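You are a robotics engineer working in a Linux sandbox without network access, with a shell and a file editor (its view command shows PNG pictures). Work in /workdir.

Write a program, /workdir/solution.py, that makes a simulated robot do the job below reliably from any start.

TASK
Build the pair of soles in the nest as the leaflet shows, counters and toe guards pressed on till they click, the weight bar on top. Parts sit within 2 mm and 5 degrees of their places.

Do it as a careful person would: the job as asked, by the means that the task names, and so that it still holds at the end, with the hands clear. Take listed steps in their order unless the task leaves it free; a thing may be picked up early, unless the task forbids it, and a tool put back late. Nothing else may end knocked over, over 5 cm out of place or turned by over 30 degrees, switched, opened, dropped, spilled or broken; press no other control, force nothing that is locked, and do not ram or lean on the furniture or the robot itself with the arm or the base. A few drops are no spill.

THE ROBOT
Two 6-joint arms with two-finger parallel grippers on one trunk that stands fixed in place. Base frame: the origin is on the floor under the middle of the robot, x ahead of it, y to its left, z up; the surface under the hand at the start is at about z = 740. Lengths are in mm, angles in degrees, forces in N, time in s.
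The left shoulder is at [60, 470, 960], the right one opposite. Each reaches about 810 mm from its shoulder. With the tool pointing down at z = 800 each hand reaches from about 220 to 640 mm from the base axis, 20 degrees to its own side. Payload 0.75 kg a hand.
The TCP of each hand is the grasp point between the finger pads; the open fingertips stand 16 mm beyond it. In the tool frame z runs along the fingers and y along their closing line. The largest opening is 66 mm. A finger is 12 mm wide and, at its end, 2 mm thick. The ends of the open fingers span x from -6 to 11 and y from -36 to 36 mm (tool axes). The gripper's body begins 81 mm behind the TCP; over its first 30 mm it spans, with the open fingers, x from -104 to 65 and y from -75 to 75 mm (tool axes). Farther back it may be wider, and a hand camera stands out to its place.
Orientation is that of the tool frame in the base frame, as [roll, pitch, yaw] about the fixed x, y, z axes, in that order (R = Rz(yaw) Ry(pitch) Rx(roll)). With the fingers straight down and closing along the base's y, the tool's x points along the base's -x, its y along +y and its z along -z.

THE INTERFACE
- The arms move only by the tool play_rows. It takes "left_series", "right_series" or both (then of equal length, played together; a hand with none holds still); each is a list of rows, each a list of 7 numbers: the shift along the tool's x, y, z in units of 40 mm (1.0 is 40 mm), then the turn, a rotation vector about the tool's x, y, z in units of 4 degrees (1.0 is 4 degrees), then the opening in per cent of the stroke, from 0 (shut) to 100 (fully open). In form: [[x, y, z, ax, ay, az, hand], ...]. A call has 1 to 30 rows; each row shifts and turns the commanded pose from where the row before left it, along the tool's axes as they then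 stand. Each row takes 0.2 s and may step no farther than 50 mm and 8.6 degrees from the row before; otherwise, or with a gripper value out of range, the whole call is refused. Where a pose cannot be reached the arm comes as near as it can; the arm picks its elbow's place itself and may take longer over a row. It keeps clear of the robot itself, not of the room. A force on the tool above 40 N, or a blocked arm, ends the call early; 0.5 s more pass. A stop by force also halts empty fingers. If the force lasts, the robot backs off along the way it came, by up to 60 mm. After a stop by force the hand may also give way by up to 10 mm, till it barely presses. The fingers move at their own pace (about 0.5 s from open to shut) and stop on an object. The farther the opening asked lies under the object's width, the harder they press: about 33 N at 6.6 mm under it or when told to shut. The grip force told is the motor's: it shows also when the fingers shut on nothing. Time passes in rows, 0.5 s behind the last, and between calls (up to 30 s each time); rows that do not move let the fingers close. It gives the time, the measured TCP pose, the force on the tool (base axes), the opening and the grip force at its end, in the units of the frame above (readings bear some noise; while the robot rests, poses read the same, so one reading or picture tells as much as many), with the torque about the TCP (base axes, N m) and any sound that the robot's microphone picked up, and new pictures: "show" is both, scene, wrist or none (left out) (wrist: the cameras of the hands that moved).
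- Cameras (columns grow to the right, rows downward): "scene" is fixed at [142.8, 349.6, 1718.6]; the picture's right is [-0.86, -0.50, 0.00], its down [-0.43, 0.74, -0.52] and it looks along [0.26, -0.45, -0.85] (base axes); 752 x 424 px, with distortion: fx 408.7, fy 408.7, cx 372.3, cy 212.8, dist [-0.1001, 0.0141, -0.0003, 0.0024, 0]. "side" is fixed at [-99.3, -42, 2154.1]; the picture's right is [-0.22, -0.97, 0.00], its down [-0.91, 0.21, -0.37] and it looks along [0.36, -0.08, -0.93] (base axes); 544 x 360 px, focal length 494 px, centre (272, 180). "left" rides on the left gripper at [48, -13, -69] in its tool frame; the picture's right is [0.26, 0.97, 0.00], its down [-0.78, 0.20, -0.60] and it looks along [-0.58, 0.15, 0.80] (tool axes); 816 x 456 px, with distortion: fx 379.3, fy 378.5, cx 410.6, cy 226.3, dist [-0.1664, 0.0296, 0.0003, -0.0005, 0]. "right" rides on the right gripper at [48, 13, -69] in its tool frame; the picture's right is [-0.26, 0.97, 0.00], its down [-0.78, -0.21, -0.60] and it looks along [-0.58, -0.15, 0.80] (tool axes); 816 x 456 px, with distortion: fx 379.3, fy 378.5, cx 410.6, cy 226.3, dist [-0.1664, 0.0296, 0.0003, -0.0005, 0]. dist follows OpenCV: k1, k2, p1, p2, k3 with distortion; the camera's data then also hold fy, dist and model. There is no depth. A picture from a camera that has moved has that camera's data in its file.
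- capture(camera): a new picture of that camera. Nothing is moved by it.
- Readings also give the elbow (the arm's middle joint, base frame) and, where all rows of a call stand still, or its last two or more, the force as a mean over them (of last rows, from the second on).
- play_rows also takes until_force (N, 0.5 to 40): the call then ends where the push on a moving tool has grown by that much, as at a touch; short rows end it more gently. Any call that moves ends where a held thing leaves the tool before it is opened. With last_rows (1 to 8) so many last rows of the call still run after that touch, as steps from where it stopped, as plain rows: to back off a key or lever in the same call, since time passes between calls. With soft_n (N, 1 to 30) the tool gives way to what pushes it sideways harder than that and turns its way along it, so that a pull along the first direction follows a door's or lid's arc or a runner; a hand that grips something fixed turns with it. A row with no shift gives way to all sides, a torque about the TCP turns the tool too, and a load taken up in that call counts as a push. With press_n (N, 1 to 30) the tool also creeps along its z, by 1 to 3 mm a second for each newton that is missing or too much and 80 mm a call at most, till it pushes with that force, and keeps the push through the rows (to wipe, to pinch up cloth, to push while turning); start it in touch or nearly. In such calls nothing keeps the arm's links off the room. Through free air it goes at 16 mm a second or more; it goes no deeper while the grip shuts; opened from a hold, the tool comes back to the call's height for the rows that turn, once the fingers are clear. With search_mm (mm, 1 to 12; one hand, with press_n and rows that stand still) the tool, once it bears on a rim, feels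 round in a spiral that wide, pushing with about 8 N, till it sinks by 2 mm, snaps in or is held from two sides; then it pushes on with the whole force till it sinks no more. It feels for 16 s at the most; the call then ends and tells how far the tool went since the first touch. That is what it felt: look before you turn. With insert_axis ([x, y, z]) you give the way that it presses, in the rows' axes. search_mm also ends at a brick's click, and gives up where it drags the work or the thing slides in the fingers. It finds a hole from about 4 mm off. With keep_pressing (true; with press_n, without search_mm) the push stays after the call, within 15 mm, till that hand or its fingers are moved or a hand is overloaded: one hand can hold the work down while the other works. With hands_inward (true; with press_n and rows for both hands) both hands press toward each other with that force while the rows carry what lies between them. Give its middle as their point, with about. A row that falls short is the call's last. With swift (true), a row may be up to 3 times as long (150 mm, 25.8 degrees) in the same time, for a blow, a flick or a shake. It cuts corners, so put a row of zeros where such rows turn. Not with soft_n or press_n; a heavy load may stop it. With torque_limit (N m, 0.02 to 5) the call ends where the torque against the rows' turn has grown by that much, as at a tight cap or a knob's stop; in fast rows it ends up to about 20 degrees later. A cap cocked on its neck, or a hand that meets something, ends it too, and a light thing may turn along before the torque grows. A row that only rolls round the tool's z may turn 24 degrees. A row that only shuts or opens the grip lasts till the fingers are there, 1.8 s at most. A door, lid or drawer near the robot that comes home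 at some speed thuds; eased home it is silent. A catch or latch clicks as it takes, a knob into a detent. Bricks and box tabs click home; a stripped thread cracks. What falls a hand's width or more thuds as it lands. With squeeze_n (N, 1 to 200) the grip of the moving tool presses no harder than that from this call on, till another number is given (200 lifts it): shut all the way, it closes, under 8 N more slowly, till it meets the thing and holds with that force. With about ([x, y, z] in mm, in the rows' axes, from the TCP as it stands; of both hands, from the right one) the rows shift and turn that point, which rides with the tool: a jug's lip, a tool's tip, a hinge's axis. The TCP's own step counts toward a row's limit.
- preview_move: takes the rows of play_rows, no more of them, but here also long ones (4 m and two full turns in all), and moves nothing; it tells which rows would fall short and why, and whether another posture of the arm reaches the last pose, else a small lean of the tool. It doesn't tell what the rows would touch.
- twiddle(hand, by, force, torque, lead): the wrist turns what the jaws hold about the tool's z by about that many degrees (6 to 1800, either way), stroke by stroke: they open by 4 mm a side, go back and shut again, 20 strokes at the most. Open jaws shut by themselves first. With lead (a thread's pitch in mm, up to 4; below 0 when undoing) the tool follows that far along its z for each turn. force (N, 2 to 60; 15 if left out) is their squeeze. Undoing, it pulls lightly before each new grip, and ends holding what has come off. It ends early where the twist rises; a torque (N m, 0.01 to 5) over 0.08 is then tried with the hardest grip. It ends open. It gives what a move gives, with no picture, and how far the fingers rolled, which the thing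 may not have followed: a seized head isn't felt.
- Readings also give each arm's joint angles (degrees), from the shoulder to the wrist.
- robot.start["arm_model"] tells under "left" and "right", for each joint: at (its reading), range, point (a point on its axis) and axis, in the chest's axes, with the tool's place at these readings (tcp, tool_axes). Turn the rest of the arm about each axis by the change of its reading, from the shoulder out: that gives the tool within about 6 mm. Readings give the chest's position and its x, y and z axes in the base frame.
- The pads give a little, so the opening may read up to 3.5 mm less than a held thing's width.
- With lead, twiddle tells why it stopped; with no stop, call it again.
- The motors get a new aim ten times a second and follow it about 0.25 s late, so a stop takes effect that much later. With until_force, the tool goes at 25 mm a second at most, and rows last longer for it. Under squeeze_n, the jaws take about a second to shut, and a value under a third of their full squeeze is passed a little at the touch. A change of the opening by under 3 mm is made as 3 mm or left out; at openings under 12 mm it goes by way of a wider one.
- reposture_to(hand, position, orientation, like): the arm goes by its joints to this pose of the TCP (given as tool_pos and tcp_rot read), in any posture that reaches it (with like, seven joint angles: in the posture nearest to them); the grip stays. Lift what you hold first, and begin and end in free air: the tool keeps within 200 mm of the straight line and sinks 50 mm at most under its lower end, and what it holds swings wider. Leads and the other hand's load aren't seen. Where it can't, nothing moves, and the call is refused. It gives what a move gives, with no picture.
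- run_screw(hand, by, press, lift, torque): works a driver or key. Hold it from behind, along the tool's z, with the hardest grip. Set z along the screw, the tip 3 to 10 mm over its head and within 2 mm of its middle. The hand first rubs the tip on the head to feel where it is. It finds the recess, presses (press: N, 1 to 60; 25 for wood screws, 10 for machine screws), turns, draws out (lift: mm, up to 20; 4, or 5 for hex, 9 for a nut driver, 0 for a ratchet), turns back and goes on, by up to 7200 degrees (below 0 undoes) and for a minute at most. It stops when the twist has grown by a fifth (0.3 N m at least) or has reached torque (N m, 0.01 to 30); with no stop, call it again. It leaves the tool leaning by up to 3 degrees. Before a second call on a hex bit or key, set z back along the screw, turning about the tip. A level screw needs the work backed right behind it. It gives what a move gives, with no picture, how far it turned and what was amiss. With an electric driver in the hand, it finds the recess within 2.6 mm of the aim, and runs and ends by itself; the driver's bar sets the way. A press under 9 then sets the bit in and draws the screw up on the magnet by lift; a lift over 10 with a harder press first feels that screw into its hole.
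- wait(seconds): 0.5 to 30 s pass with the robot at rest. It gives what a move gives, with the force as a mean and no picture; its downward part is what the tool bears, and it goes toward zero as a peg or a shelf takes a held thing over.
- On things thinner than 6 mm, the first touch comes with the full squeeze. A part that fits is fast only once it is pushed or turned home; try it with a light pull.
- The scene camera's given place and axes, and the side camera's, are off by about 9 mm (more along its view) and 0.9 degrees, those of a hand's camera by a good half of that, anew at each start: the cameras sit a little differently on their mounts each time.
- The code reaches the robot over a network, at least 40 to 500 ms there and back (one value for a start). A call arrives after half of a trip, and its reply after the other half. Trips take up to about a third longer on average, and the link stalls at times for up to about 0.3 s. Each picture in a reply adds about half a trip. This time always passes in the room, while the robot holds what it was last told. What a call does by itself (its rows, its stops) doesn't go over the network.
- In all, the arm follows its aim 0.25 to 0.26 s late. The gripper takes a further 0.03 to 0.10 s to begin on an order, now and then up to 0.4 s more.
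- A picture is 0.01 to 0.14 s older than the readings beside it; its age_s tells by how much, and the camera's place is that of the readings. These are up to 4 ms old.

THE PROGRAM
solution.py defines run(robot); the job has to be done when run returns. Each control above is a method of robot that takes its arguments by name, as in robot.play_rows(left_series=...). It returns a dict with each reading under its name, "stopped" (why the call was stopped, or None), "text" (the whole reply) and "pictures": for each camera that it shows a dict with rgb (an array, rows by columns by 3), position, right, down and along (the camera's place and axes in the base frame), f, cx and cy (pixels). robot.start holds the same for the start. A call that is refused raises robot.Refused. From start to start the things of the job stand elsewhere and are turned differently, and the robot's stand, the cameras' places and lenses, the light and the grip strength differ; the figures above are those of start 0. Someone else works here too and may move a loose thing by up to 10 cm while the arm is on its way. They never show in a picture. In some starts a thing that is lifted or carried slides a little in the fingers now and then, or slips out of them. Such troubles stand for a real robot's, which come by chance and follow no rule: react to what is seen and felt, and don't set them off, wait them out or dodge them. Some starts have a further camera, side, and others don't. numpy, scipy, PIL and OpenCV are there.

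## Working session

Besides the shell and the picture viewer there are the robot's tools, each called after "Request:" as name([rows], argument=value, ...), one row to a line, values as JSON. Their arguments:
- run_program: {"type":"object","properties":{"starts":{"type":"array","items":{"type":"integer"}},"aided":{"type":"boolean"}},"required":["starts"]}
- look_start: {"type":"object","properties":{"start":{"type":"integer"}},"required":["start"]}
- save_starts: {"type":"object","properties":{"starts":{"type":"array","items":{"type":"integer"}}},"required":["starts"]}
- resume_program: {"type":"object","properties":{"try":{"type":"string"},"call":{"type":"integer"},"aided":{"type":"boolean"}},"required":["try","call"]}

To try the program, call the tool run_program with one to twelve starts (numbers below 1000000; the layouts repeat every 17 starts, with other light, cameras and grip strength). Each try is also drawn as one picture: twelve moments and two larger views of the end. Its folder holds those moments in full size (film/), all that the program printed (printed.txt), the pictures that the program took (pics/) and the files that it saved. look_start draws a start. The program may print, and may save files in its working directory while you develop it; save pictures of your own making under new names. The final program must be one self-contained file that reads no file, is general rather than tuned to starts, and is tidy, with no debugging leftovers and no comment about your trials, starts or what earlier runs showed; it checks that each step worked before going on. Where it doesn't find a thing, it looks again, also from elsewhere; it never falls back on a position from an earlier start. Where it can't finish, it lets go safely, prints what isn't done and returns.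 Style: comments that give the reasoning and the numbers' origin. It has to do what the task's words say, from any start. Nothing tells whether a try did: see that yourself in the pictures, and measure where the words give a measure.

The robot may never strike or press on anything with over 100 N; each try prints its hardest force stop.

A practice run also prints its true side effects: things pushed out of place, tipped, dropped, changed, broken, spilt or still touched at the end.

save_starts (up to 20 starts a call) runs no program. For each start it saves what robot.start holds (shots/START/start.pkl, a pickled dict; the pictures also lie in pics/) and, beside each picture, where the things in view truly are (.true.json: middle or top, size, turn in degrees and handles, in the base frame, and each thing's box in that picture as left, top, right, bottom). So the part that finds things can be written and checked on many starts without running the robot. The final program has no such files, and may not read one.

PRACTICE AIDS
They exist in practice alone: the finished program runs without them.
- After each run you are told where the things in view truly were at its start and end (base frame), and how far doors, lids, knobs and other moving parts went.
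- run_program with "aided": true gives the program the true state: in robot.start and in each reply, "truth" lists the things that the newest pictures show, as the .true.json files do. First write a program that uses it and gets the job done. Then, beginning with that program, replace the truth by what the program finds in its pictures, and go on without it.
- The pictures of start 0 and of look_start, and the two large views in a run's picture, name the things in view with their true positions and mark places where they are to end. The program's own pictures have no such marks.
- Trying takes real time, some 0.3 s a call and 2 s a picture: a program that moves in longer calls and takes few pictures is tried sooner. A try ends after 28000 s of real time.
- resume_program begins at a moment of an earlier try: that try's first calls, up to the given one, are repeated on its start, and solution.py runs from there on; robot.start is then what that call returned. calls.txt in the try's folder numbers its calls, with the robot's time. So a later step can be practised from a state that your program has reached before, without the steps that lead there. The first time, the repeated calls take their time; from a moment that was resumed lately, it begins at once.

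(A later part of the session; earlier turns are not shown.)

```bash
cd /workdir; cat src/c_picture.py src/d_kin.py
```

```text
# ---------------------------------------------------------------- pictures

# Lens and nominal mount of the hand cameras, from the robot's data sheet.
LENS = np.array([[379.3, 0, 410.6], [0, 378.5, 226.3], [0, 0, 1]])
DISTORTION = np.array([-0.1664, 0.0296, 0.0003, -0.0005])
COLUMNS, ROWS = 816, 456

# Colours as (log red/green, log blue/green), with the grey table at zero.
CHROMA = {'tan': (0.41, -0.65), 'teal': (-0.5, -0.04), 'blue': (-0.21, 0.55),
          'orange': (0.70, -0.98), 'red': (1.14, -0.07), 'yellow': (0.21, -1.33)}
FINGER = 255  # the fingers' label in a drawing


def nominal_mount(side):
    y = SIDES[side]
    axes = np.array([[0.256 * y, -0.7758, -0.5766], [0.9667, 0.2053 * y, 0.1528 * y],
                     [0, -0.5966, 0.8025]])
    return frame(rotation(cv2.Rodrigues(axes)[0]), (47.8, -12.7 * y, -69.0))


def project(points):
    """Camera coordinates to pixels. Points far outside the view are held at its border."""
    depth = np.maximum(points[..., 2], 5)
    x, y = np.clip(points[..., 0] / depth, -2, 2), np.clip(points[..., 1] / depth, -1.3, 1.3)
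    k1, k2, p1, p2 = DISTORTION
    r2 = x * x + y * y
    gain = 1 + k1 * r2 + k2 * r2 * r2
    u = x * gain + 2 * p1 * x * y + p2 * (r2 + 2 * x * x)
    v = y * gain + 2 * p2 * x * y + p1 * (r2 + 2 * y * y)
    return np.stack([u, v], -1) * np.diag(LENS)[:2] + LENS[:2, 2]


def onto_level(camera, pixels, z):
    """Where the rays of these pixels meet the level z."""
    plain = cv2.undistortPointsIter(np.array(pixels, float).reshape(-1, 1, 2), LENS, DISTORTION,
                                    None, None, (3, 30, 1e-7)).reshape(-1, 2)
    rays = lift(plain, 1) @ camera[:3, :3].T
    return camera[:3, 3] + rays * ((z - camera[2, 3]) / np.minimum(rays[:, 2:], -0.02))


def in_view(pixels, margin=4):
    return ((pixels > margin) & (pixels < [COLUMNS - margin, ROWS - margin])).all(-1)


def at_pixels(image, pixels):
    index = np.clip(np.rint(pixels).astype(int), 0, [COLUMNS - 1, ROWS - 1])
    return image[index[..., 1], index[..., 0]]


def chroma_of(rgb):
    log = np.log(rgb + 6)  # the offset quiets the noise of dark pixels
    return log[..., ::2] - log[..., 1:2]


def likeness(rgb, look):
    """From 0 to 1, how near the colours are to a coloured look."""
    return np.clip(1.5 - 1.6 * norm(chroma_of(rgb) - CHROMA[look]) / norm(CHROMA[look]), 0, 1)


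def colour_of(look):
    red, blue = np.exp(CHROMA.get(look, (0, 0)))
    return np.array([red, 1, blue]) / norm([red, 1, blue])


def finger_corners(opening, back):
    """Corners (finger, corner, back, xyz) of the tapered fingers, back mm behind their tips."""
    back = np.asarray(back, float)
    inner, outer = opening / 2 - 0.1 + 0.1 * back, opening / 2 + 2.15 + 0.43 * back
    far, near = -1.2 - 0.362 * back, 8.6 + 0.203 * back
    return np.array([[np.c_[x, s * y, 16 - back] for x, y in
                      ((far, inner), (near, inner), (near, outer), (far, outer))] for s in (-1, 1)])


def profiles(image, pixels, normals, reach):
    """The image across each edge point, at half pixels."""
    steps = np.arange(-2 * reach, 2 * reach + 1) / 2
    grid = (pixels[:, None] + normals[:, None] * steps[:, None]).astype('f4')
    return steps, cv2.remap(image, grid[..., 0], grid[..., 1], cv2.INTER_LINEAR,
                            borderMode=cv2.BORDER_REPLICATE)


def best_steps(steps, rgb, weights, gate):
    """The place and strength of the likeliest edge in each profile, near ones preferred.

    An edge is a fall of the colours weighted by weights; gate says how likely it is the right one.
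    """
    steps, falls = steps[6:-6], (rgb[:, 5:-7] - rgb[:, 7:-5]) * weights
    slope, row, top = np.maximum(falls.sum(2), 0), np.arange(len(rgb)), len(steps) - 2
    k = (np.sqrt(slope) * gate * np.exp(-0.4 * (steps / steps[-1]) ** 2)).argmax(1).clip(1, top)
    for _ in range(3):
        k = np.clip(k + (slope[row, k + 1] > slope[row, k]) - (slope[row, k - 1] > slope[row, k]),
                    1, top)
    a, b, c = slope[row, k - 1], slope[row, k], slope[row, k + 1]
    peak = np.clip((a - c) / np.minimum(a - 2 * b + c, -1e-9), -1, 1) / 4
    # The lens blurs light, not grey values, so the bright side bleeds over by up to a pixel.
    ratio = np.log((rgb[row, k + 11] + 6) / (rgb[row, k + 1] + 6)).clip(-1.6, 1.6)
    bleed = 0.55 * np.average(ratio, 1, abs(falls[row, k]) + 1e-6)
    return steps[k] + peak + bleed, b * gate[row, k] * (b >= np.maximum(a, c))


def edge_weights(look, behind):
    """Weights of red, green and blue whose sum falls from a look to the one behind it."""
    if look in CHROMA:
        # Measured square to the background's colour, shadows on the background vanish.
        back = colour_of(behind if behind != look else 'table')
        own = colour_of(look) - back * (back @ colour_of(look))
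        return 2 * own / norm(own)
    if look == 'black' and behind in CHROMA:
        return -edge_weights(behind, 'table')
    return np.full(3, 0.57 if look == 'white' else -0.57)


def edge_cues(rgb, look, backgrounds):
    """The weights and the gate that pick out a look's edges in profiles that run outward."""
    table = {behind: edge_weights(look, behind) for behind in set(backgrounds)}
    weights = np.array([table[behind] for behind in backgrounds])[:, None]
    if look in CHROMA:
        alike = likeness(rgb, look)
        return weights, np.clip(2 * (alike[:, :-12] - alike[:, 12:]) - 0.4, 0, 1)
    if look == 'steel':  # it may be brighter or darker than what is behind it
        weights = weights * np.sign((rgb[:, 7:-5] - rgb[:, 5:-7]).sum(2, keepdims=True))
    return weights, np.clip(2 - norm(chroma_of(rgb[:, :-12])) / 0.2, 0, 1)


class Edges:
    """Points of a shape paired with the picture's edges."""

    def __init__(self, points, pixels, normals, expected, reach):
        self.points, self.pixels, self.normals, self.expected = points, pixels, normals, expected
        self.scale = max(reach / 4, 0.7)  # misses beyond this many pixels count less and less

    def misses(self, seen):
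        """Pixels by which the model, at this pose in the camera's frame, lies off the edges."""
        return ((project(apply(seen, self.points)) - self.pixels) * self.normals).sum(1)

    def hits(self, seen):
        """The number of points found where the model has them, to a pixel or a third of a mm."""
        close = np.maximum(1, LENS[0, 0] / 3 / norm(apply(seen, self.points)))
        miss = self.misses(seen)
        rim = np.clip(np.median(np.r_[miss, 0]), -0.6, 0.6)  # from the camera's own blur
        return int((abs(miss - rim) < close).sum())

    def evidence(self, seen):
        """Normal equations for a twist of the thing."""
        miss, scale = self.misses(seen), self.scale
        slope = np.stack([(self.misses(seen @ shift(*step)) - miss) * 100
                          for step in np.eye(3) / 100], 1)
        # Blur and shadow make a thing look a little larger or smaller. That unknown rim of about
        # 0.4 px is solved for and dropped, lest it be taken for a change of distance.
        rows = np.c_[slope, np.cross(self.points, slope), np.ones(len(miss))]
        # Neighbouring points err alike, so many of them tell little more than a few dozen.
        weight = 1 / (1 + (miss / scale) ** 2) / (0.25 * scale ** 2 * (1 + len(miss) / 40))
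        full, pull = rows.T @ (rows * weight[:, None]), rows.T @ (miss * weight)
        link = full[:6, 6] / (full[6, 6] + 1 / 0.4 ** 2)
        return full[:6, :6] - np.outer(link, full[6, :6]), pull[:6] - link * pull[6]


def white_balance(images):
    """The gains that turn the commonest colour, the table's, to grey."""
    pixels = np.vstack([rgb[::4, ::4].reshape(-1, 3) for rgb in images]).astype('f4')
    pixels = pixels[(pixels.min(1) > 50) & (pixels.max(1) < 240)]
    chroma = np.log(pixels[:, ::2] / pixels[:, 1:2])
    common = np.median(chroma, 0)
    for radius in (0.2, 0.1, 0.05, 0.05):
        common = np.median(chroma[norm(chroma - common) < radius], 0)
    return np.exp([-common[0], 0, -common[1]]).astype('f4')


def find_mount(side, opening, images):
    """The camera's place on the hand, from the outline of the open fingers.

    In the median of several pictures the room blurs away and the fingers stay sharp.
    """
    image = cv2.GaussianBlur(np.median(images, 0).astype('f4'), (0, 0), 0.7)
    lines, outward = [], []
    for sign, finger in zip((-1, 1), finger_corners(opening, np.linspace(0, 36, 19))):
        lines += [finger[0, 1:], finger[2, 1:], np.linspace(*finger[:2, 0], 10)[1:-1]]
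        outward += [(-1, 0, 0)] * 18 + [(1, sign, 0)] * 18 + [(0, 0, 1)] * 8
    points, along = np.vstack(lines), np.vstack([np.gradient(line, axis=0) for line in lines])

    def outline(seen):
        pixels = project(apply(seen, points))
        normals = (project(apply(seen, points + along / 100)) - pixels)[:, ::-1] * [1, -1]
        out = project(apply(seen, points + np.divide(outward, 100))) - pixels
        return pixels, normals * (np.sign((normals * out).sum(1)) / norm(normals))[:, None]

    nominal = inverse(nominal_mount(side))
    grid = np.mgrid[-12:13, -12:13, -26:27:2].reshape(3, -1).T  # some 4 times the mounts' scatter
    pixels, normals = project(apply(nominal, points) + grid[:, None]), outline(nominal)[1]
    log = np.log(image.mean(2) + 10)
    contrast = at_pixels(log, pixels + 5 * normals) - at_pixels(log, pixels - 5 * normals)
    seen = shift(*grid[contrast.clip(-0.5, 0.8).sum(1).argmax()]) @ nominal
    prior = np.diag(spread(8, 0.35) ** -2)
    for reach in (12, 8, 5, 3, 3):
        pixels, normals = outline(seen)
        place, strength = best_steps(*profiles(image, pixels, normals, reach + 3), -0.57,
                                     np.ones((len(points), 4 * reach + 1)))
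        found = (strength > 6) & in_view(pixels)
        edges = Edges(points[found], (pixels + normals * place[:, None])[found], normals[found],
                      len(points), reach)
        for _ in range(3):
            weight, pull = edges.evidence(seen)
            pull = pull + prior @ to_twist(inverse(nominal) @ seen)
            seen = seen @ from_twist(-np.linalg.solve(weight + prior, pull))
    return inverse(seen)


class Picture:
    """A hand camera's picture with the arm's readings at that moment."""

    def __init__(self, arm, rgb, joints, opening):
        self.side, self.mount, self.joints, self.opening = arm.side, arm.mount, joints, opening
        self.wobble, self.found, self.ignored = np.zeros(6), {}, set()
        self.fingers = np.zeros((ROWS, COLUMNS), 'u1')
        for corners in finger_corners(self.opening, np.arange(0, 66, 4)):
            pixels = project(apply(inverse(self.mount), corners)).astype('i4')
            for k in range(pixels.shape[1] - 1):
                cv2.fillConvexPoly(self.fingers, cv2.convexHull(pixels[:, k:k + 2].reshape(-1, 2)),
                                   FINGER)
        self.fingers = cv2.dilate(self.fingers, np.ones((5, 5)))
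        self.blind = self.fingers.copy()  # where it is no use searching for parts
        self.image = cv2.GaussianBlur((rgb * arm.balance).astype('f4'), (0, 0), 0.7)

    def table_grey(self):
        pixels = self.image[::8, ::8][self.fingers[::8, ::8] == 0]
        return np.percentile(np.r_[pixels[norm(chroma_of(pixels)) < 0.08, 1], 140], 65)

    def draw(self, camera, scene):
        """Labels of the scene's (thing, pose) pairs: twice their number from 1, plus 1 on top faces.

        The camera looks down, so painting the slices from low to high hides what is behind.
        """
        cuts = []
        for number, (thing, pose) in enumerate(scene, 1):
            seen = inverse(camera) @ pose
            pixels = project(apply(seen, thing.shape.cloud))
            if not in_view(pixels, -10).any() or seen[2, 3] < -thing.shape.radius:
                continue
            pixels, first = np.rint(pixels * 8).astype('i4'), 0
            for z, contours, top in thing.shape.slices:
                ends = first + np.cumsum([0] + [len(c) for c in contours])
                cuts.append((pose[2, 3] + z, 2 * number + int(top),
                             [pixels[a:b] for a, b in zip(ends, ends[1:])]))
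                first = ends[-1]
        labels = np.zeros((ROWS, COLUMNS), 'u1')
        for _, label, polygons in sorted(cuts, key=lambda cut: cut[0]):
            cv2.fillPoly(labels, polygons, label, shift=3)
        return labels | self.fingers

    def edges(self, camera, scene, labels, index, reach):
        """Looks for one thing's visible edges within reach pixels of where the scene has them."""
        shape, seen, number = scene[index][0].shape, inverse(camera) @ scene[index][1], index + 1
        points = apply(seen, shape.edge)
        pixels = project(points)
        along = project(points + shape.along @ seen[:3, :3].T / 100) - pixels
        normals = along[..., ::-1] * [1, -1] / (norm(along)[..., None] + 1e-12)
        sides = [at_pixels(labels, pixels + normals * step) for step in (-1.9, 1.9)]
        own = [(s == 2 * number + 1) if shape.by_rims else (s // 2 == number) for s in sides]
        normals *= (own[0] * 1 - own[1])[..., None]
        beyond = np.einsum('nkc,nkjc->nkj', normals, pixels[:, None] - pixels[:, :, None]).max(2)
        inside, outside = (at_pixels(labels, pixels + normals * step) for step in (-3.5, 3.5))
        # Far or grazing views of an edge, and edges next to a finger, are left out.
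        keep = ((own[0] != own[1]) & (beyond < 0.05) & in_view(pixels) & (norm(points) < 520)
                & (-points @ camera[2, :3] > 0.42 * norm(points))
                & (inside != FINGER) & (outside != FINGER))
        looks = np.array(['table'] + [thing.shape.look for thing, _ in scene] + [''] * FINGER)
        if shape.look == 'black':  # its top is the plate's grey; only its sides stand out there
            keep &= (looks[outside // 2] != 'plate') | (shape.edge[..., 2] == 0)
        keep &= keep.cumsum(1) <= 1 + (shape.edge.shape[1] > 2)
        if not keep.any():
            return Edges(np.zeros((0, 3)), np.zeros((0, 2)), np.zeros((0, 2)), 0, reach)
        pixels, normals = pixels[keep], normals[keep]
        steps, rgb = profiles(self.image, pixels, normals, reach + 3)
        place, strength = best_steps(steps, rgb, *edge_cues(rgb, shape.look, looks[outside[keep] // 2]))
        pixels = pixels + normals * place[:, None]
        found = (strength > 4) & (at_pixels(self.fingers, pixels) == 0)
        return Edges(shape.edge[keep][found], pixels[found], normals[found], len(found), reach)


# ---------------------------------------------------------------- kinematics

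def read_pose(reply, side):
    roll, pitch, yaw = np.radians(reply[side + '_tcp_rot'])
    turn = rotation([0, 0, yaw]) @ rotation([0, pitch, 0]) @ rotation([roll, 0, 0])
    return frame(turn, reply[side + '_tool_pos'])


def about_y(angle):
    c, s = np.cos(angle), np.sin(angle)
    return np.array([[c, 0, s], [0, 1, 0], [-s, 0, c]])


def about_z(angle):
    c, s = np.cos(angle), np.sin(angle)
    return np.array([[c, -s, 0], [s, c, 0], [0, 0, 1]])


class Linkage:
    """An arm as its motors read it: waist, shoulder, elbow and a wrist of three meeting axes."""

    def __init__(self, start, side):
        model = start['arm_model'][side]
        points = np.array(model['point'])
        upper = points[3] - points[1]
        self.shoulder = points[1] + start['chest position']
        self.upper, self.fore = norm(upper), norm(points[5] - points[3])
        self.hand = norm(model['tcp'] - points[5])
        # The upper arm is cranked, and leans by that much where the shoulder reads zero.
        rise = points[5] - points[3]
        self.crank = (np.arccos(rise[2] / self.fore) - np.arccos(upper @ rise / self.upper / self.fore)
                      - model['at'][1] * DEG)
        self.low, self.high = np.radians(model['range'])[[0, 1, 3, 4, 5, 6]].T

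    def elbow_and_wrist(self, q):
        waist = about_z(q[0])
        elbow = self.shoulder + self.upper * waist @ about_y(q[1] + self.crank)[:, 2]
        return elbow, elbow + self.fore * waist @ about_y(q[1] + q[2])[:, 2]

    def pose(self, q):
        turn = about_z(q[0]) @ about_y(q[1] + q[2]) @ about_z(q[3]) @ about_y(q[4]) @ about_z(q[5])
        return frame(turn, self.elbow_and_wrist(q)[1] + self.hand * turn[:, 2])

    def solve(self, pose):
        """The joints for a pose, with the elbow up and the wrist bent down; None out of reach."""
        x, y, z = pose[:3, 3] - self.hand * pose[:3, 2] - self.shoulder
        cosine = (x * x + y * y + z * z - self.upper ** 2 - self.fore ** 2) / (
            2 * self.upper * self.fore)
        if abs(cosine) > 1:
            return None
        bend = np.arccos(cosine)
        rise = np.arctan2(np.hypot(x, y), z) - np.arctan2(self.fore * np.sin(bend),
                                                          self.upper + self.fore * cosine)
        waist = np.arctan2(y, x)
        rest = (about_z(waist) @ about_y(rise + bend)).T @ pose[:3, :3]
        return np.array([waist, rise - self.crank, bend + self.crank,
                         np.arctan2(rest[1, 2], rest[0, 2]), np.arccos(np.clip(rest[2, 2], -1, 1)),
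                         np.arctan2(rest[2, 1], -rest[2, 0])])


class Calibration:
    """How the true hand differs from the readings: a twist of the arm's base, zero errors of
    joints 2 to 5, and a twist of the hand. Those of joints 1 and 6 are part of the twists."""

    SPREAD = np.r_[spread((8, 8, 3), (0.4, 0.4, 1.5)), np.array([0.5, 0.5, 3, 2]) * DEG,
                   spread((0.7, 0.7, 1), (0.25, 0.25, 4))]

    def __init__(self, linkage):
        self.linkage, self.value, self.prior = linkage, np.zeros(16), np.zeros(16)

    def parts(self, value):
        shoulder = self.linkage.shoulder
        return (shift(*shoulder) @ from_twist(value[:6]) @ shift(*-shoulder),
                np.r_[0, value[6:10], 0], from_twist(value[10:]))

    def hand(self, joints, change=0.0):
        base, zero, tool = self.parts(self.value + change)
        return base @ self.linkage.pose(joints + zero) @ tool

    def joints(self, hand):
        base, zero, tool = self.parts(self.value)
        joints = self.linkage.solve(inverse(base) @ hand @ inverse(tool))
        return None if joints is None else wrap(joints - zero)

    def slopes(self, joints):
        back = inverse(self.hand(joints))
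        return np.array([to_twist(back @ self.hand(joints, d)) for d in np.eye(16) / 1e4]).T * 1e4

    def offset(self):
        return self.value - self.prior

    def correct(self, step):
        self.value = self.value + step
```

```bash
cd /workdir; cat src/e_map.py src/f_arm.py src/g_find.py
```

```text
# ---------------------------------------------------------------- the map

class Thing:
    """A thing and its estimated pose: value is in the room, or in the hand while it is held."""

    def __init__(self, name, pose=np.eye(4)):
        self.name, self.shape = name, SHAPES[name]
        self.kind = name.removeprefix('left ').removeprefix('right ')
        self.foot = name.split()[0] if name != self.kind else None
        self.value = self.prior = pose
        self.holder = None  # the arm that holds it

    @property
    def pose(self):
        return self.holder.hand @ self.value if self.holder else self.value

    def offset(self):
        return to_twist(inverse(self.prior) @ self.value)

    def correct(self, step):
        self.value = self.value @ from_twist(step)


class Map:
    """Both arms' calibrations and all things' poses, estimated together from picture edges.

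    It is a Kalman filter whose update is iterated: fit() moves the values to suit some pictures
    and the priors, commit() makes the result the new priors.
    """

    WOBBLE = spread(0.3, 0.08)  # what the calibration leaves unexplained in a single picture

    def __init__(self, calibrations):
        self.calibrations, self.things, self.slots = calibrations, [], {}
        self.covariance = self.posterior = np.zeros((0, 0))
        for calibration in calibrations.values():
            self.reset(calibration, Calibration.SPREAD)

    def reset(self, node, deviation):
        """Forgets what is known of a node but its value, which is now known to this deviation."""
        if node not in self.slots:
            self.slots[node] = len(self.covariance) + np.arange(len(deviation))
            self.covariance = np.pad(self.covariance, (0, len(deviation)))
        slot = self.slots[node]
        self.covariance[slot] = self.covariance[:, slot] = 0
        self.covariance[slot, slot] = deviation ** 2
        node.prior = node.value

    def loosen(self, node, deviation):
        self.covariance[self.slots[node], self.slots[node]] += deviation ** 2

    def put(self, thing, value, deviation, holder=None):
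        if thing not in self.things:
            self.things.append(thing)
        thing.value, thing.holder, thing.shape = value, holder, SHAPES[thing.name]
        self.reset(thing, deviation)

    def forget(self, thing):
        thing.value, thing.holder, thing.shape = thing.pose, None, SHAPES[thing.name]
        if thing in self.things:
            self.things.remove(thing)
        self.reset(thing, spread(1, 1))

    def hand(self, picture):
        return self.calibrations[picture.side].hand(picture.joints) @ from_twist(picture.wobble)

    def camera(self, picture):
        return self.hand(picture) @ picture.mount

    def cameras(self, pictures):
        return [self.camera(picture) for picture in pictures]

    def seen(self, picture, thing):
        """The thing's pose in the camera's frame."""
        if thing.holder and thing.holder.side == picture.side:
            return inverse(picture.mount) @ thing.value
        return inverse(self.camera(picture)) @ thing.pose

    def match(self, picture, reach, only=None):
        """Pairs things with edges. reach is in pixels, one number or a function of the thing."""
        camera = self.camera(picture)
        scene = [(thing, camera @ self.seen(picture, thing)) for thing in self.things]
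        labels = picture.draw(camera, scene)
        for number, (thing, _) in enumerate(scene):
            if (only is None or thing in only) and thing not in picture.ignored:
                pixels = reach(thing) if callable(reach) else reach
                picture.found[thing] = picture.edges(camera, scene, labels, number, pixels)

    def step(self, pictures):
        """One Gauss-Newton step on all values and on each picture's wobble."""
        size = len(self.covariance)
        matrix = np.zeros((size + 6 * len(pictures),) * 2)
        matrix[:size, :size] = np.linalg.inv(self.covariance)
        offsets = np.concatenate([node.offset() for node in self.slots])
        vector = np.r_[matrix[:size, :size] @ offsets,
                       np.concatenate([p.wobble / self.WOBBLE ** 2 for p in pictures])]
        for k, picture in enumerate(pictures):
            calibration, own = self.calibrations[picture.side], size + 6 * k + np.arange(6)
            matrix[own, own] += self.WOBBLE ** -2
            of_hand = np.c_[calibration.slopes(picture.joints), np.eye(6)]
            for thing, edges in picture.found.items():
                if len(edges.points) < 6 or thing in picture.ignored:
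                    continue
                seen, slopes, slot = self.seen(picture, thing), np.eye(6), self.slots[thing]
                if not thing.holder:
                    slopes = np.c_[slopes, -adjoint(inverse(picture.mount @ seen)) @ of_hand]
                    slot = np.r_[slot, self.slots[calibration], own]
                weight, pull = edges.evidence(seen)
                matrix[np.ix_(slot, slot)] += slopes.T @ weight @ slopes
                vector[slot] += slopes.T @ pull
        posterior = np.linalg.inv(matrix)
        step = -posterior @ vector
        self.posterior = (posterior + posterior.T)[:size, :size] / 2
        for node, slot in self.slots.items():
            node.correct(step[slot])
        for picture, change in zip(pictures, step[size:].reshape(-1, 6)):
            picture.wobble = picture.wobble + change

    def fit(self, pictures, reaches, only=None):
        for reach in reaches:
            for picture in pictures:
                self.match(picture, reach, only)
            self.step(pictures)
            self.step(pictures)

    def commit(self):
        self.covariance = self.posterior.copy()
        for node in self.slots:
            node.prior = node.value

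    def revert(self, pictures):
        for picture in pictures:
            picture.wobble = np.zeros(6)
        for node in self.slots:
            node.value = node.prior

    def support(self, pictures, thing):
        """How many of the thing's edge points the pictures confirm, and how many they should."""
        pairs = [(p.found[thing], self.seen(p, thing)) for p in pictures if thing in p.found]
        return sum(e.hits(seen) for e, seen in pairs), sum(e.expected for e, _ in pairs)


# ---------------------------------------------------------------- an arm

STROKE = 66.0
DOWN = np.diag([-1.0, 1, -1])


class Setback(Exception):
    """A step did not work out; the part is looked for and tried anew."""


def hand_pose(at, heading=0.0, pitch=0.0):
    """The hand with its fingers down, closing along a level line, and leaning about that line.

    At heading 0 the camera looks ahead, and a positive pitch points the fingers ahead too.
    """
    return frame(about_z(heading) @ DOWN @ about_y(-pitch), at)


def heading_of(hand):
    return np.arctan2(-hand[0, 1], hand[1, 1])


def raised(pose, height):
    return shift(z=height) @ pose


class Arm:
    """Moves one arm through poses of the map, and takes its pictures.

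    Friction leaves the joints short of their aim, by 2 degrees at the shoulder. The arm lands
    alike, to half a mm, only when it comes down, so every exact move ends with a descent. There the
    aim is set to the reading, and on the way up the shoulder is sent ahead by its lag.
    """

    def __init__(self, robot, side):
        self.robot, self.side, self.linkage = robot, side, Linkage(robot.start, side)
        self.calibration = Calibration(self.linkage)
        self.mount, self.balance = nominal_mount(side), np.ones(3, 'f4')
        self.grip = STROKE  # the opening last asked for
        self.read(robot.start)
        self.trust_reading()

    def read(self, reply):
        self.reading, self.reply = read_pose(reply, self.side), reply
        self.joints = self.linkage.solve(self.reading)
        self.opening, self.force = reply[self.side + '_width'], reply[self.side + '_force']

    def trust_reading(self):
        self.aim, self.command = self.joints, self.reading

    @property
    def hand(self):
        return self.calibration.hand(self.joints)

    def bearing(self, hand):
        return np.arctan2(*(hand[:3, 3] - self.linkage.shoulder)[1::-1])

    def solve(self, hand, spare=8 * DEG):
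        """The joints for a pose, or None unless each has some range to spare.

        A nearly straight elbow is avoided too, since the arm can't correct outward from there.
        """
        joints = self.calibration.joints(hand)
        if (joints is None or joints[2] - self.linkage.crank < min(5 * spare, 20 * DEG)
                or (joints < self.linkage.low + spare).any()
                or (joints > self.linkage.high - spare).any()):
            return None
        return joints

    def between(self, start, end, pace):
        """Poses along a straight line, at most pace mm and 6 degrees apart.

        The hand turns the way round that the wrist's range allows, and a held part stays level.
        """
        first, last_ = (self.bearing(p) + wrap(heading_of(p) - self.bearing(p)) for p in (start, end))
        lean = about_z(-first) @ start[:3, :3]
        change = to_twist(frame(lean.T @ about_z(-last_) @ end[:3, :3]))[3:]
        way = end[:3, 3] - start[:3, 3]
        count = int(max(norm(way) / pace, np.hypot(last_ - first, norm(change)) / (6 * DEG))) + 1
        return [frame(about_z(first + t * (last_ - first)) @ lean @ rotation(t * change),
                      start[:3, 3] + t * way) for t in np.arange(1, count + 1) / count]

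    def line(self, hands, pace=30):
        """Poses from the present aim through these ones."""
        corners = [self.calibration.hand(self.aim), *hands]
        return [pose for a, b in zip(corners, corners[1:]) for pose in self.between(a, b, pace)]

    def lag(self, joints):
        """How far the shoulder stays behind on the way up; it grows with the arm's leverage."""
        wrist = self.linkage.elbow_and_wrist(joints)[1] - self.linkage.shoulder
        return np.array([0, 1, 0, 0, 0, 0]) * np.interp(norm(wrist[:2]), (250, 600), (0.7, 1.8)) * DEG

    def play(self, travel=(), descent=(), grip=None, show=False, **options):
        """Plays the poses of travel and then those of descent. Gives the reason of a stop."""
        aims = [self.solve(hand, 0.0) for hand in (*travel, *descent)]
        if any(aim is None for aim in aims):
            raise Setback('a pose is out of reach')
        self.grip = self.grip if grip is None else grip
        steps = []  # a row each, with the aim and the command at its end
        command = self.command
        for k, aim in enumerate(aims):
            goal = self.linkage.pose(aim - self.lag(aim) * (k < len(travel)))
            whole = to_twist(inverse(command) @ goal)
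            for left in range(int(max(norm(whole[:3]) / 49, norm(whole[3:]) / (8.5 * DEG))) + 1, 0, -1):
                step = to_twist(inverse(command) @ goal) / left
                command = command @ from_twist(step)
                steps.append((step / spread(40, 4), aim, command))
        steps = steps or [(np.zeros(6), self.aim, command)]
        for first in range(0, len(steps), 30):
            rows = [[*map(float, step[0]), min(100.0, float(100 * self.grip / STROKE))]
                    for step in steps[first:first + 30]]
            pictured = {'show': 'wrist'} if show and first + 30 >= len(steps) else {}
            self.read(self.robot.play_rows(**{self.side + '_series': rows}, **pictured, **options))
            if self.reply['stopped']:
                self.trust_reading()
                return self.reply['stopped']
        _, self.aim, self.command = steps[-1]
        return None

    def move(self, *hands, pace=30, grip=None):
        """Moves through free air."""
        stop = self.play(self.line(hands, pace), grip=grip)
        if stop:
            raise Setback(stop)

    def land(self, *hands, drop=20, pace=30, grip=None, show=False):
        """Moves through free air, and comes down on the last pose from drop mm above it."""
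        descent = [raised(hands[-1], drop * share) for share in (0.8, 0.45, 0.15, 0, 0)]
        stop = self.play(self.line([*hands[:-1], raised(hands[-1], drop)], pace), descent, grip, show)
        if stop:
            raise Setback(stop)
        self.trust_reading()

    def snapshot(self):
        """The newest picture with the readings that go with it."""
        pictures = self.reply.get('pictures') or {}
        if self.side not in pictures:
            pictures = self.robot.capture(camera=self.side)['pictures']
        return pictures[self.side]['rgb'], self.joints, self.opening

# ---------------------------------------------------------------- finding things

def period_of(kind):
    """The turn after which a thing looks the same; next to none for a round one."""
    return {'heel cushion': 1e-9, 'side pad': 1e-9, 'ball pad': np.pi, 'shank': np.pi,
            'weight bar': np.pi}.get(kind, 2 * np.pi)


def relief(cue, valid, soft):
    """From -1 to 1, how the cue stands out from its near surroundings."""
    around = cv2.GaussianBlur(cue * valid, (0, 0), 2.5) / (cv2.GaussianBlur(valid, (0, 0), 2.5) + 1e-6)
    return np.tanh((cue - around) / soft) * valid


def shank_coloured(rgb, picture):
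    """A shank is 0.4 times as bright as the table, and more where it glints; cloth is far darker."""
    grey = rgb[..., 1] / picture.table_grey()
    return (grey > 0.2) & (grey < 0.72) & (norm(chroma_of(rgb)) < 0.17)


def candidates(picture, camera, thing, level, known):
    """Poses on a level at which the thing's outline correlates with the picture seen from above."""
    shape, look = thing.shape, thing.shape.look
    step = np.clip(shape.radius / 20, 1.2, 3)
    z, contours, _ = shape.slices[len(shape.slices) // 3] if look == 'blue' else next(
        cut for cut in shape.slices if cut[2])
    corner = camera[:2, 3] + 200 * camera[:2, 2] - 360
    cells = np.mgrid[:720:step, :720:step].transpose(2, 1, 0) + corner
    points = apply(inverse(camera), lift(cells.reshape(-1, 2), level + z)).reshape(len(cells), -1, 3)
    pixels = project(points).astype('f4')
    valid = (in_view(pixels) & (at_pixels(picture.blind, pixels) == 0)
             & (norm(points) < 2.1 * (camera[2, 3] - level))).astype('f4')
    rgb = cv2.remap(picture.image, pixels[..., 0], pixels[..., 1], cv2.INTER_LINEAR)
    grey = np.log(rgb.mean(2) + 10)
    if look in CHROMA:
        alike = likeness(rgb, look).astype('f4')
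        cue, wanted = relief(alike, valid, 0.15), valid * alike > 0.6
    elif look == 'steel':  # it mirrors the light or the dark, so only its edges are sure
        slope = np.minimum(np.hypot(*np.gradient(grey)), 0.06)
        cue, wanted = relief(slope, cv2.erode(valid, None), 0.02), valid > 0
    else:
        plain = (grey if look == 'white' else -grey) - 0.6 * norm(chroma_of(rgb))
        if look == 'black':  # the outlines of known things would drown a faint shank
            labels = picture.draw(camera, [(other, other.pose) for other in known])
            valid *= at_pixels(cv2.morphologyEx(labels, cv2.MORPH_GRADIENT, None), pixels) == 0
            labels = at_pixels(labels, pixels)
            for label in np.unique(labels[valid > 0]):
                plain[labels == label] -= np.median(plain[(labels == label) & (valid > 0)])
        cue, wanted = relief(plain, valid, 0.08), valid > 0
    if wanted.sum() < 30:
        return []
    rows, columns = (slice(max(0, k.min() - 20), k.max() + 20) for k in wanted.nonzero())
    cue, cells = cue[rows, columns], cells[rows, columns]
    fitting = shank_coloured(rgb[rows, columns], picture).astype('f4')
    half = int(shape.radius / step) + 7
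    best, best_yaw = np.zeros_like(cue), np.zeros_like(cue)
    for yaw in np.arange(0, period_of(thing.kind), 2 * step / shape.radius):
        mask = np.zeros((8 * half + 4,) * 2, 'u1')
        polygons = [np.rint((c @ about_z(-yaw)[:2, :2] / step + half) * 4 + 1.5).astype('i4')
                    for c in contours]
        if look == 'steel':
            cv2.polylines(mask, polygons, True, 255, 7)
        else:
            cv2.fillPoly(mask, polygons, 255)
        mask = cv2.resize(mask, None, fx=0.25, fy=0.25, interpolation=cv2.INTER_AREA).astype('f4')
        template = mask - cv2.GaussianBlur(mask, (0, 0), 2.5)
        score = cv2.filter2D(cue, -1, template / abs(template).sum(), borderType=cv2.BORDER_CONSTANT)
        if look == 'black':
            score *= cv2.filter2D(fitting, -1, mask / mask.sum()) > 0.7
        best_yaw[score > best] = yaw
        best = np.maximum(best, score)
    peaks = np.argwhere((best == cv2.dilate(best, np.ones((7, 7)))) & (best > 0.15))
    peaks = sorted(map(tuple, peaks), key=lambda peak: -best[peak])[:20 if look == 'black' else 5]
    return [flat(*cells[peak], level, best_yaw[peak]) for peak in peaks]


class Sighting:
    """A thing fitted to one picture alone, from a first guess, among the things already known."""

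    def __init__(self, picture, camera, thing, guess, deviation, known):
        self.picture, self.pose = picture, guess
        near = [(other, other.pose) for other in known if other is not thing and norm(
            other.pose[:2, 3] - guess[:2, 3]) < other.shape.radius + thing.shape.radius + 20]
        prior, first = np.diag(deviation ** -2), min(16, thing.shape.radius * 160 / norm(
            camera[:3, 3] - guess[:3, 3]))
        for reach in (first, 0.8 * first, 0.6 * first, 0.4 * first, 3, 3):
            scene = [(thing, self.pose)] + near
            labels = picture.draw(camera, scene)
            self.edges = picture.edges(camera, scene, labels, 0, max(3, round(reach)))
            if len(self.edges.points) < 0.2 * len(thing.shape.edge):
                break
            for _ in range(2):
                weight, pull = self.edges.evidence(inverse(camera) @ self.pose)
                pull = pull + prior @ to_twist(inverse(guess) @ self.pose)
                self.pose = self.pose @ from_twist(-np.linalg.solve(weight + prior, pull))
        self.hits = self.edges.hits(inverse(camera) @ self.pose)
        self.share = self.hits / max(self.edges.expected, 0.6 * len(thing.shape.edge))
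        self.worth = self.share ** 4
        if thing.kind in RECESS:
            # Nuts and prints can have a small part's outline, but not its even face.
            face = picture.image[cv2.erode((labels == 3).astype('u1'), None) > 0]
            dark, bright = np.percentile(face.max(1), [15, 85]) if len(face) else (0, 255)
            self.worth *= np.clip((0.3 - np.log((bright + 10) / (dark + 10))) / 0.12, 0, 1)
            if thing.kind == 'shank' and self.worth:
                self.worth *= shank_coloured(np.median(face, 0), picture)


def sightings(pictures, cameras, thing, level, deviation, known):
    """Groups of sightings that agree on a place, each with its best one first."""
    found = [Sighting(picture, camera, thing, guess, deviation, known)
             for picture, camera in zip(pictures, cameras)
             for guess in candidates(picture, camera, thing, level, known)]
    groups, period = [], period_of(thing.kind)
    for sighting in sorted(found, key=lambda s: -s.worth):
        if sighting.worth < 0.04:
            break
        group = next((g for g in groups if norm(g[0].pose[:2, 3] - sighting.pose[:2, 3])
                      < 12 + thing.shape.radius / 5), None)
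        if group is None:
            groups.append([sighting])
        elif (abs(wrap(yaw_of(group[0].pose) - yaw_of(sighting.pose), period)) < 0.3
              and all(other.picture is not sighting.picture for other in group)):
            group.append(sighting)
    return groups
```

```bash
cd /workdir; cat src/h_room.py src/i_bench.py
```

```text
# ---------------------------------------------------------------- free space

CELL = 2.0
CELLS = np.mgrid[100:900:CELL, -800:800:CELL].transpose(1, 2, 0)
TIP = np.array([2.5, 0, 16])  # middle of the fingers' ends, in the tool's frame


def at_cells(grid, points):
    index = np.rint((points[..., :2] - CELLS[0, 0]) / CELL).astype(int)
    index = np.clip(index, 0, np.subtract(grid.shape, 1))
    return grid[index[..., 0], index[..., 1]]


def heights(things):
    """The height of these things over each cell of the table."""
    grid = np.full(CELLS.shape[:2], TABLE, 'f4')
    cuts = []
    for thing in things:
        for z, contours, _ in [(0, [thing.shape.outline[:, :2]], False), *thing.shape.slices]:
            contours = [apply(thing.pose, lift(c, z)) for c in contours]
            cuts.append((contours[0][:, 2].mean(), contours))
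    for z, contours in sorted(cuts, key=lambda cut: cut[0]):
        polygons = [np.rint((c[:, 1::-1] - CELLS[0, 0, ::-1]) / CELL * 8).astype('i4')
                    for c in contours]
        cv2.fillPoly(grid, polygons, float(z), shift=3)
    return grid


def grown(grid, margin):
    size = 2 * round(margin / CELL) + 1
    return cv2.dilate(grid, cv2.getStructuringElement(cv2.MORPH_ELLIPSE, (size, size)))


def finger_points(opening):
    corners = finger_corners(opening, [0, 3, 6, 10, 15, 20, 27, 35, 45, 60, 80])
    corners[..., 0] -= 2.3 * (corners[..., 0] < 0)  # the pads reach past the visible far edge
    return np.vstack([(corners + share * (np.roll(corners, 1, 1) - corners)).reshape(-1, 3)
                      for share in (0, 0.33, 0.67)])


# The gripper's body from the data sheet, and the camera that stands out of it.
BODY = np.vstack([np.mgrid[-104:65:7j, -75:75:7j, -111:-81:2j].reshape(3, -1).T,
                  np.mgrid[-45:45:3j, -45:45:3j, -200:-140:3j].reshape(3, -1).T,
                  [(x, y, z) for x, z in ((65, -56), (32, -81)) for y in (-35, 0, 35)]])


def footprint(thing, pose):
    """Points all over the underside of a thing at a pose."""
    outline = thing.shape.outline
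    shares = [1] if thing.kind in WALLS else np.linspace(0.05, 1, 8)
    return apply(pose, np.vstack([outline * share for share in shares]))


def gap(points, others):
    """The distance of each point from the nearest other one, seen from above."""
    return cKDTree(others[:, :2]).query(points[:, :2])[0]


class Leaflet:
    """The board behind the nest: A3 in a frame, leaning back by 31 degrees from its lower edge."""

    HALF, HEIGHT, LEAN = 215.0, 262.0, 0.6

    def __init__(self, pictures, cameras, nest_pose):
        # Its paper is warmer in colour than the table; the edges are where that contrast is best.
        warmth = [np.clip(chroma_of(picture.image) @ [1, -1], 0, 0.2) for picture in pictures]

        def contrast(pose, points, inward):
            total = 0
            for picture, camera, image in zip(pictures, cameras, warmth):
                pair = project(apply(inverse(camera) @ pose, [points + inward, points - inward]))
                seen = (in_view(pair) & (at_pixels(picture.fingers, pair) == 0)).all(0)
                total += [1, -1] @ at_pixels(image, pair) @ seen
            return total

        foot = np.linspace((0, -150, 0), (0, 150, 0), 30)
        ahead = nest_pose @ shift(z=TABLE - POCKET_FLOOR)
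        self.pose = max((ahead @ flat(x, 0, 0, yaw * DEG) for x in range(180, 380, 3)
                         for yaw in range(-12, 13, 2)), key=lambda p: contrast(p, foot, [6, 0, 0]))
        side = np.outer(np.linspace(5, 150, 20), [self.LEAN, 0, 1])
        out = np.repeat([(0, 1, 0), (0, -1, 0)], 20, 0)
        self.pose = max((self.pose @ shift(y=y) for y in range(-120, 121, 3)), key=lambda p: contrast(
            p, np.vstack([side, side]) + self.HALF * out, -5 * out))

    def blot_out(self, picture, camera):
        """Keeps the search off the printed parts, which begin 20 mm up the board."""
        corners = [(self.LEAN * z, self.HALF * y, z) for y, z in (
            (1, 20), (-1, 20), (-1, self.HEIGHT), (1, self.HEIGHT), (1, 20))]
        border = np.vstack([np.linspace(a, b, 20) for a, b in zip(corners, corners[1:])])
        border = apply(inverse(camera) @ self.pose, border)
        if border[:, 2].max() > 50:
            cv2.fillPoly(picture.blind, [project(border[border[:, 2] > 50]).astype('i4')], 255)

    def touches(self, points, margin):
        x, y, z = apply(inverse(self.pose), points).T
        return bool(((abs(y) < self.HALF + margin) & (z < self.HEIGHT + margin)
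                     & (x > self.LEAN * z - margin) & (x < self.LEAN * self.HEIGHT + 40)).any())

# ---------------------------------------------------------------- looking and moving about

# The parts in the leaflet's order, each with the foot that it goes on.
ORDER = [(kind, foot) for kind in ('outsole', 'midsole', 'shank', 'heel cushion', 'side pad',
                                   'ball pad', 'toe guard', 'heel counter', 'insole')
         for foot in SIDES] + [('weight bar', None)]
# Places (x, y, heading, pitch) from which the left camera covers its half of the table.
SURVEY = ((260, 340, -20, -15), (260, 180, -20, -15), (260, 60, -20, -15), (290, -20, -20, 0),
          (400, 40, -25, 5), (400, 100, 0, -15), (470, 220, -40, -15), (470, 340, -15, -15),
          (470, 380, 40, -15), (470, 460, 40, -15), (470, 500, 0, -15), (300, 500, 0, -15))
SURVEY_HEIGHT = 940.0
TRAVEL = POCKET_FLOOR + PIN_HEIGHT + 22  # what is carried stays this high, over the nest's pins
ON_TABLE = spread((20, 20, 0.15), (0.05, 0.05, 20))
ANYHOW = spread((20, 20, 8), (10, 10, 20))


class Bench:
    """The two arms and what is known of the table."""

    def __init__(self, robot):
        self.arms = {side: Arm(robot, side) for side in SIDES}
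        self.map = Map({side: arm.calibration for side, arm in self.arms.items()})
        self.nest, self.leaflet = Thing('nest'), None
        self.parts = [Thing(f'{foot} {kind}' if f'{foot} {kind}' in SHAPES else kind)
                      for kind, foot in ORDER]
        self.bare = np.zeros(CELLS.shape[:2], bool)  # where the table itself was seen
        self.working = None  # the arm that is not parked

    def others(self, *things):
        return [other for other in self.map.things if other not in things and not other.holder]

    # ---- moving

    def clear_of_leaflet(self, arm, hand, margin=12):
        points = [BODY, finger_points(arm.opening)[::7]]
        points += [apply(thing.value, thing.shape.outline) for thing in self.map.things
                   if thing.holder is arm]
        return not (self.leaflet and self.leaflet.touches(apply(hand, np.vstack(points)), margin))

    def route(self, arm, goal):
        """Corners of a way up, across and to above the goal, round the leaflet if need be."""
        start = arm.calibration.hand(arm.aim)
        held = [apply(t.pose, t.shape.outline)[:, 2].min() for t in self.map.things if t.holder is arm]
        level = TRAVEL + max([TIP[2]] + [arm.hand[2, 3] - z for z in held])
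        if norm(goal[:2, 3] - start[:2, 3]) < 8 and norm(to_twist(inverse(start) @ goal)[3:]) < 0.2:
            return [goal]

        def drawn_in(hand, by):
            inward = -by * about_z(arm.bearing(hand))[:, 0]
            return shift(*inward[:2], max(0, level - hand[2, 3])) @ hand

        for by in (0, 50, 100, 150, 200):
            corners = [start, drawn_in(start, 0), drawn_in(start, by), drawn_in(goal, by),
                       drawn_in(goal, 0), goal]
            corners = [b for a, b in zip([0, *corners], corners) if not np.allclose(a, b)]
            poses = [p for a, b in zip(corners, corners[1:]) for p in arm.between(a, b, 25)]
            if all(arm.solve(p, 3 * DEG) is not None and (
                    p[2, 3] < level - 1 or self.clear_of_leaflet(arm, p, 8)) for p in poses):
                return corners[1:] or [goal]
        raise Setback('no free way there')

    def park(self, arm):
        arm.move(*self.route(arm, hand_pose((330, 520 * SIDES[arm.side], 1000))))
        self.working = None

    def go(self, arm, goal, **options):
        """Brings an arm down on a pose, with the other one out of the way."""
        if self.working not in (None, arm):
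            self.park(self.working)
        self.working = arm
        arm.land(*self.route(arm, raised(goal, 20))[:-1], goal, **options)

    def viewpoints(self, arm, point, distance):
        """Hand poses, handiest first, that show the point just over the fingertips."""
        target = arm.mount[:3, 3] * [1, 0, 1] + distance * about_y(-20 * DEG)[:, 2]
        bearing = arm.bearing(shift(*point))
        views = []
        for turn, pitch in itertools.product(range(-135, 136, 15), (-15, 0, 12, 24)):
            hand = hand_pose(point, bearing + turn * DEG, pitch * DEG) @ shift(*-target)
            joints = arm.solve(raised(hand, 20))
            if (joints is not None and arm.solve(hand) is not None and hand[2, 3] > TRAVEL
                    and self.clear_of_leaflet(arm, hand, 20)):
                views.append((norm(joints - arm.joints) + abs(pitch) / 25, len(views), hand))
        return [hand for *_, hand in sorted(views)]

    def views(self, point, distance, count, arms=None):
        """Up to count (arm, pose) pairs that show a point from different sides."""
        arms = arms or sorted(self.arms.values(), key=lambda arm: norm(
            arm.linkage.shoulder[:2] - point[:2]) - 80 * (arm is self.working))
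        chosen = []
        for arm in arms:
            for hand in self.viewpoints(arm, point, distance):
                if len(chosen) < count and all(
                        abs(wrap(heading_of(hand) - heading_of(h))) > 40 * DEG for _, h in chosen):
                    chosen.append((arm, hand))
        return chosen

    def pictures_from(self, views):
        pictures = []
        for arm, hand in views:
            self.go(arm, hand, show=True)
            pictures.append(Picture(arm, *arm.snapshot()))
        return pictures

    def survey_views(self, arm, turn=0):
        y = SIDES[arm.side]
        hands = [hand_pose((x, out * y, SURVEY_HEIGHT), (heading + turn) * y * DEG, pitch * DEG)
                 for x, out, heading, pitch in SURVEY]
        return [(arm, hand) for hand in hands if arm.solve(raised(hand, 20), 4 * DEG) is not None
                and self.clear_of_leaflet(arm, hand)]

    # ---- finding

    def lay(self, thing, pose):
        """Enters a thing: flat on the table, unless it may lie on something else."""
        under = at_cells(heights(self.others(thing)), footprint(thing, pose))
        if thing is self.nest:
            self.map.put(thing, flat(*pose[:2, 3], POCKET_FLOOR, yaw_of(pose)), ON_TABLE)
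        elif (thing.kind in ('shank', 'insole') or under.max() > TABLE + 1  # these two have rests
              or abs(pose[2, 3] - TABLE) > 9 or tilt_of(pose) > 12 * DEG):
            self.map.put(thing, pose, ANYHOW)
        else:
            self.map.put(thing, flat(*pose[:2, 3], TABLE, yaw_of(pose)), ON_TABLE)

    def find(self, things, pictures, above=0.0):
        """Searches the pictures for those things that are not on the map, and enters them."""
        for picture in pictures if self.leaflet else ():
            self.leaflet.blot_out(picture, self.map.camera(picture))
        for look in ('plate', 'tan', 'white', 'teal', 'steel', 'black', 'blue', 'orange', 'red',
                     'yellow'):  # things that may hide others come first
            missing = [t for t in things if t.shape.look == look and t not in self.map.things]
            cameras, groups = self.map.cameras(pictures), []
            for thing in {thing.name: thing for thing in missing}.values():
                level = TABLE + above + {'nest': 8, 'insole': 10, 'shank': 4}.get(thing.kind, 0)
                # The nest comes before the arms' errors, of up to 6 degrees, are known.
                deviation = {'nest': spread(8, 4), 'shank': spread(8, 10)}.get(
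                    thing.kind, spread((5, 5, 3 + above / 3), (1.5 + above / 3,) * 2 + (10,)))
                groups += [(thing.name, group) for group in sightings(
                    pictures, cameras, thing, level, deviation, self.others())]
            for name, group in sorted(groups, key=lambda pair: -sum(s.worth for s in pair[1])):
                thing = next((t for t in missing if t.name == name), None)
                if thing and sum(s.worth for s in group) > 0.45 and self.is_new(thing, group[0]):
                    self.enter(thing, group)
                    missing.remove(thing)
            if groups:
                for _ in range(5):
                    self.map.step(pictures)

    def is_new(self, thing, sighting):
        """Whether a sighting is neither on the leaflet nor a like thing that is already found."""
        camera = self.map.camera(sighting.picture)
        if self.leaflet and self.leaflet.touches(
                np.linspace(sighting.pose[:3, 3], camera[:3, 3], 60), 5):
            return False
        labels = sighting.picture.draw(camera, [
            (other, other.pose) for other in self.map.things if other.shape.look == thing.shape.look])
        taken = cv2.dilate(labels * (labels != FINGER), np.ones((9, 9)))
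        return np.mean(at_pixels(taken, sighting.edges.pixels) > 0) < 0.45

    def enter(self, thing, group):
        self.lay(thing, group[0].pose)
        for sighting in group:
            # A part that looks the same when turned may have been fitted the other way round.
            edges, turn = sighting.edges, yaw_of(sighting.pose) - yaw_of(thing.pose)
            edges.points = edges.points @ about_z(turn - wrap(turn, period_of(thing.kind))).T
            sighting.picture.found[thing] = edges

    def note_bare_table(self, picture):
        camera = self.map.camera(picture)
        points = apply(inverse(camera), lift(CELLS.reshape(-1, 2), TABLE))
        pixels = project(points)
        grey = picture.image[..., 1] / picture.table_grey()
        plain = (norm(chroma_of(picture.image)) < 0.09) & (grey > 0.6) & (picture.fingers == 0)
        self.bare |= (in_view(pixels) & at_pixels(plain, pixels)
                      & (norm(points) < 2 * (camera[2, 3] - TABLE))).reshape(self.bare.shape)

    def survey(self):
        """Calibrates the cameras and arms, and finds the nest, the leaflet and the parts."""
        for arm in self.arms.values():
            self.park(arm)
        pictures = []
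        for turn in (0, 25, -25):
            for arm in self.arms.values():
                shots = []
                for _, hand in self.survey_views(arm, turn):
                    self.go(arm, hand, grip=STROKE, show=True)
                    shots.append(arm.snapshot())
                images = [rgb for rgb, _, _ in shots]
                arm.balance = white_balance(images)
                arm.mount = find_mount(arm.side, arm.opening, images)
                pictures += [Picture(arm, *shot) for shot in shots]
            self.find([self.nest], pictures)
            if self.nest in self.map.things:
                break
        else:
            raise Setback('the nest is nowhere to be seen')
        self.leaflet = Leaflet(pictures, self.map.cameras(pictures), self.nest.pose)
        # More views of the nest, from several sides, tell the joints' errors apart.
        for arm in sorted(self.arms.values(), key=lambda arm: arm is not self.working):
            for view in self.views(self.nest.pose[:3, 3], 270, 3, [arm]):
                pictures += self.pictures_from([view])
                for reach in (36, 24, 16, 10, 6):
                    self.map.match(pictures[-1], reach)
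                    self.map.step(pictures)
        self.map.fit(pictures, (5, 3))
        self.find(self.parts, pictures)
        self.map.fit(pictures, (6, 3))
        self.leaflet = Leaflet(pictures, self.map.cameras(pictures), self.nest.pose)
        self.map.commit()
        for picture in pictures:
            self.note_bare_table(picture)

    def absorb(self, pictures, reach=12, wanted=(), above=0.0):
        """Refines the map with new pictures, and searches them for the wanted things.

        A thing that a picture doesn't bear out is left out of it.
        """
        for thing in self.map.things:
            self.map.loosen(thing, spread((0.05, 0.05, 0.01), (0, 0, 0.03)))
        while True:
            self.map.fit(pictures, (reach, reach * 2 // 3, 5, 3))
            amiss = [(picture, thing) for picture in pictures for thing in self.map.things
                     if thing not in picture.ignored and 0 <= self.borne_out(picture, thing) < 0.35]
            if not amiss:
                break
            for picture, thing in amiss:
                picture.ignored.add(thing)
            self.map.revert(pictures)
        if wanted:
            self.find(wanted, pictures, above)
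            self.map.fit(pictures, (5, 3))
        self.map.commit()

    def borne_out(self, picture, thing):
        """The share of a thing's edges that the picture confirms; -1 if too little of it shows."""
        hits, expected = self.map.support([picture], thing)
        return -1 if expected < 12 else 0 if thing in picture.ignored else hits / expected

    def look(self, arm, reach=12):
        picture = Picture(arm, *arm.snapshot())
        self.absorb([picture], reach)
        self.note_bare_table(picture)
        return picture

    def hunt(self, thing, near=None):
        """Looks for a thing where it was last, then all over the table. Gives whether it is found."""
        self.map.forget(thing)
        rounds = [] if near is None else [
            lambda: self.views(np.r_[near[:2], TABLE], 230, 2),
            lambda: self.views(np.r_[near[:2], TABLE], 330, 4)]
        rounds += [lambda arm=arm, turn=turn: self.survey_views(arm, turn)
                   for turn in (20, -20) for arm in self.arms.values()]
        for views in rounds:
            pictures = self.pictures_from(views())
            if pictures:
                self.absorb(pictures, wanted=[p for p in self.parts if p not in self.map.things])
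            if thing in self.map.things:
                return True
        return False
```

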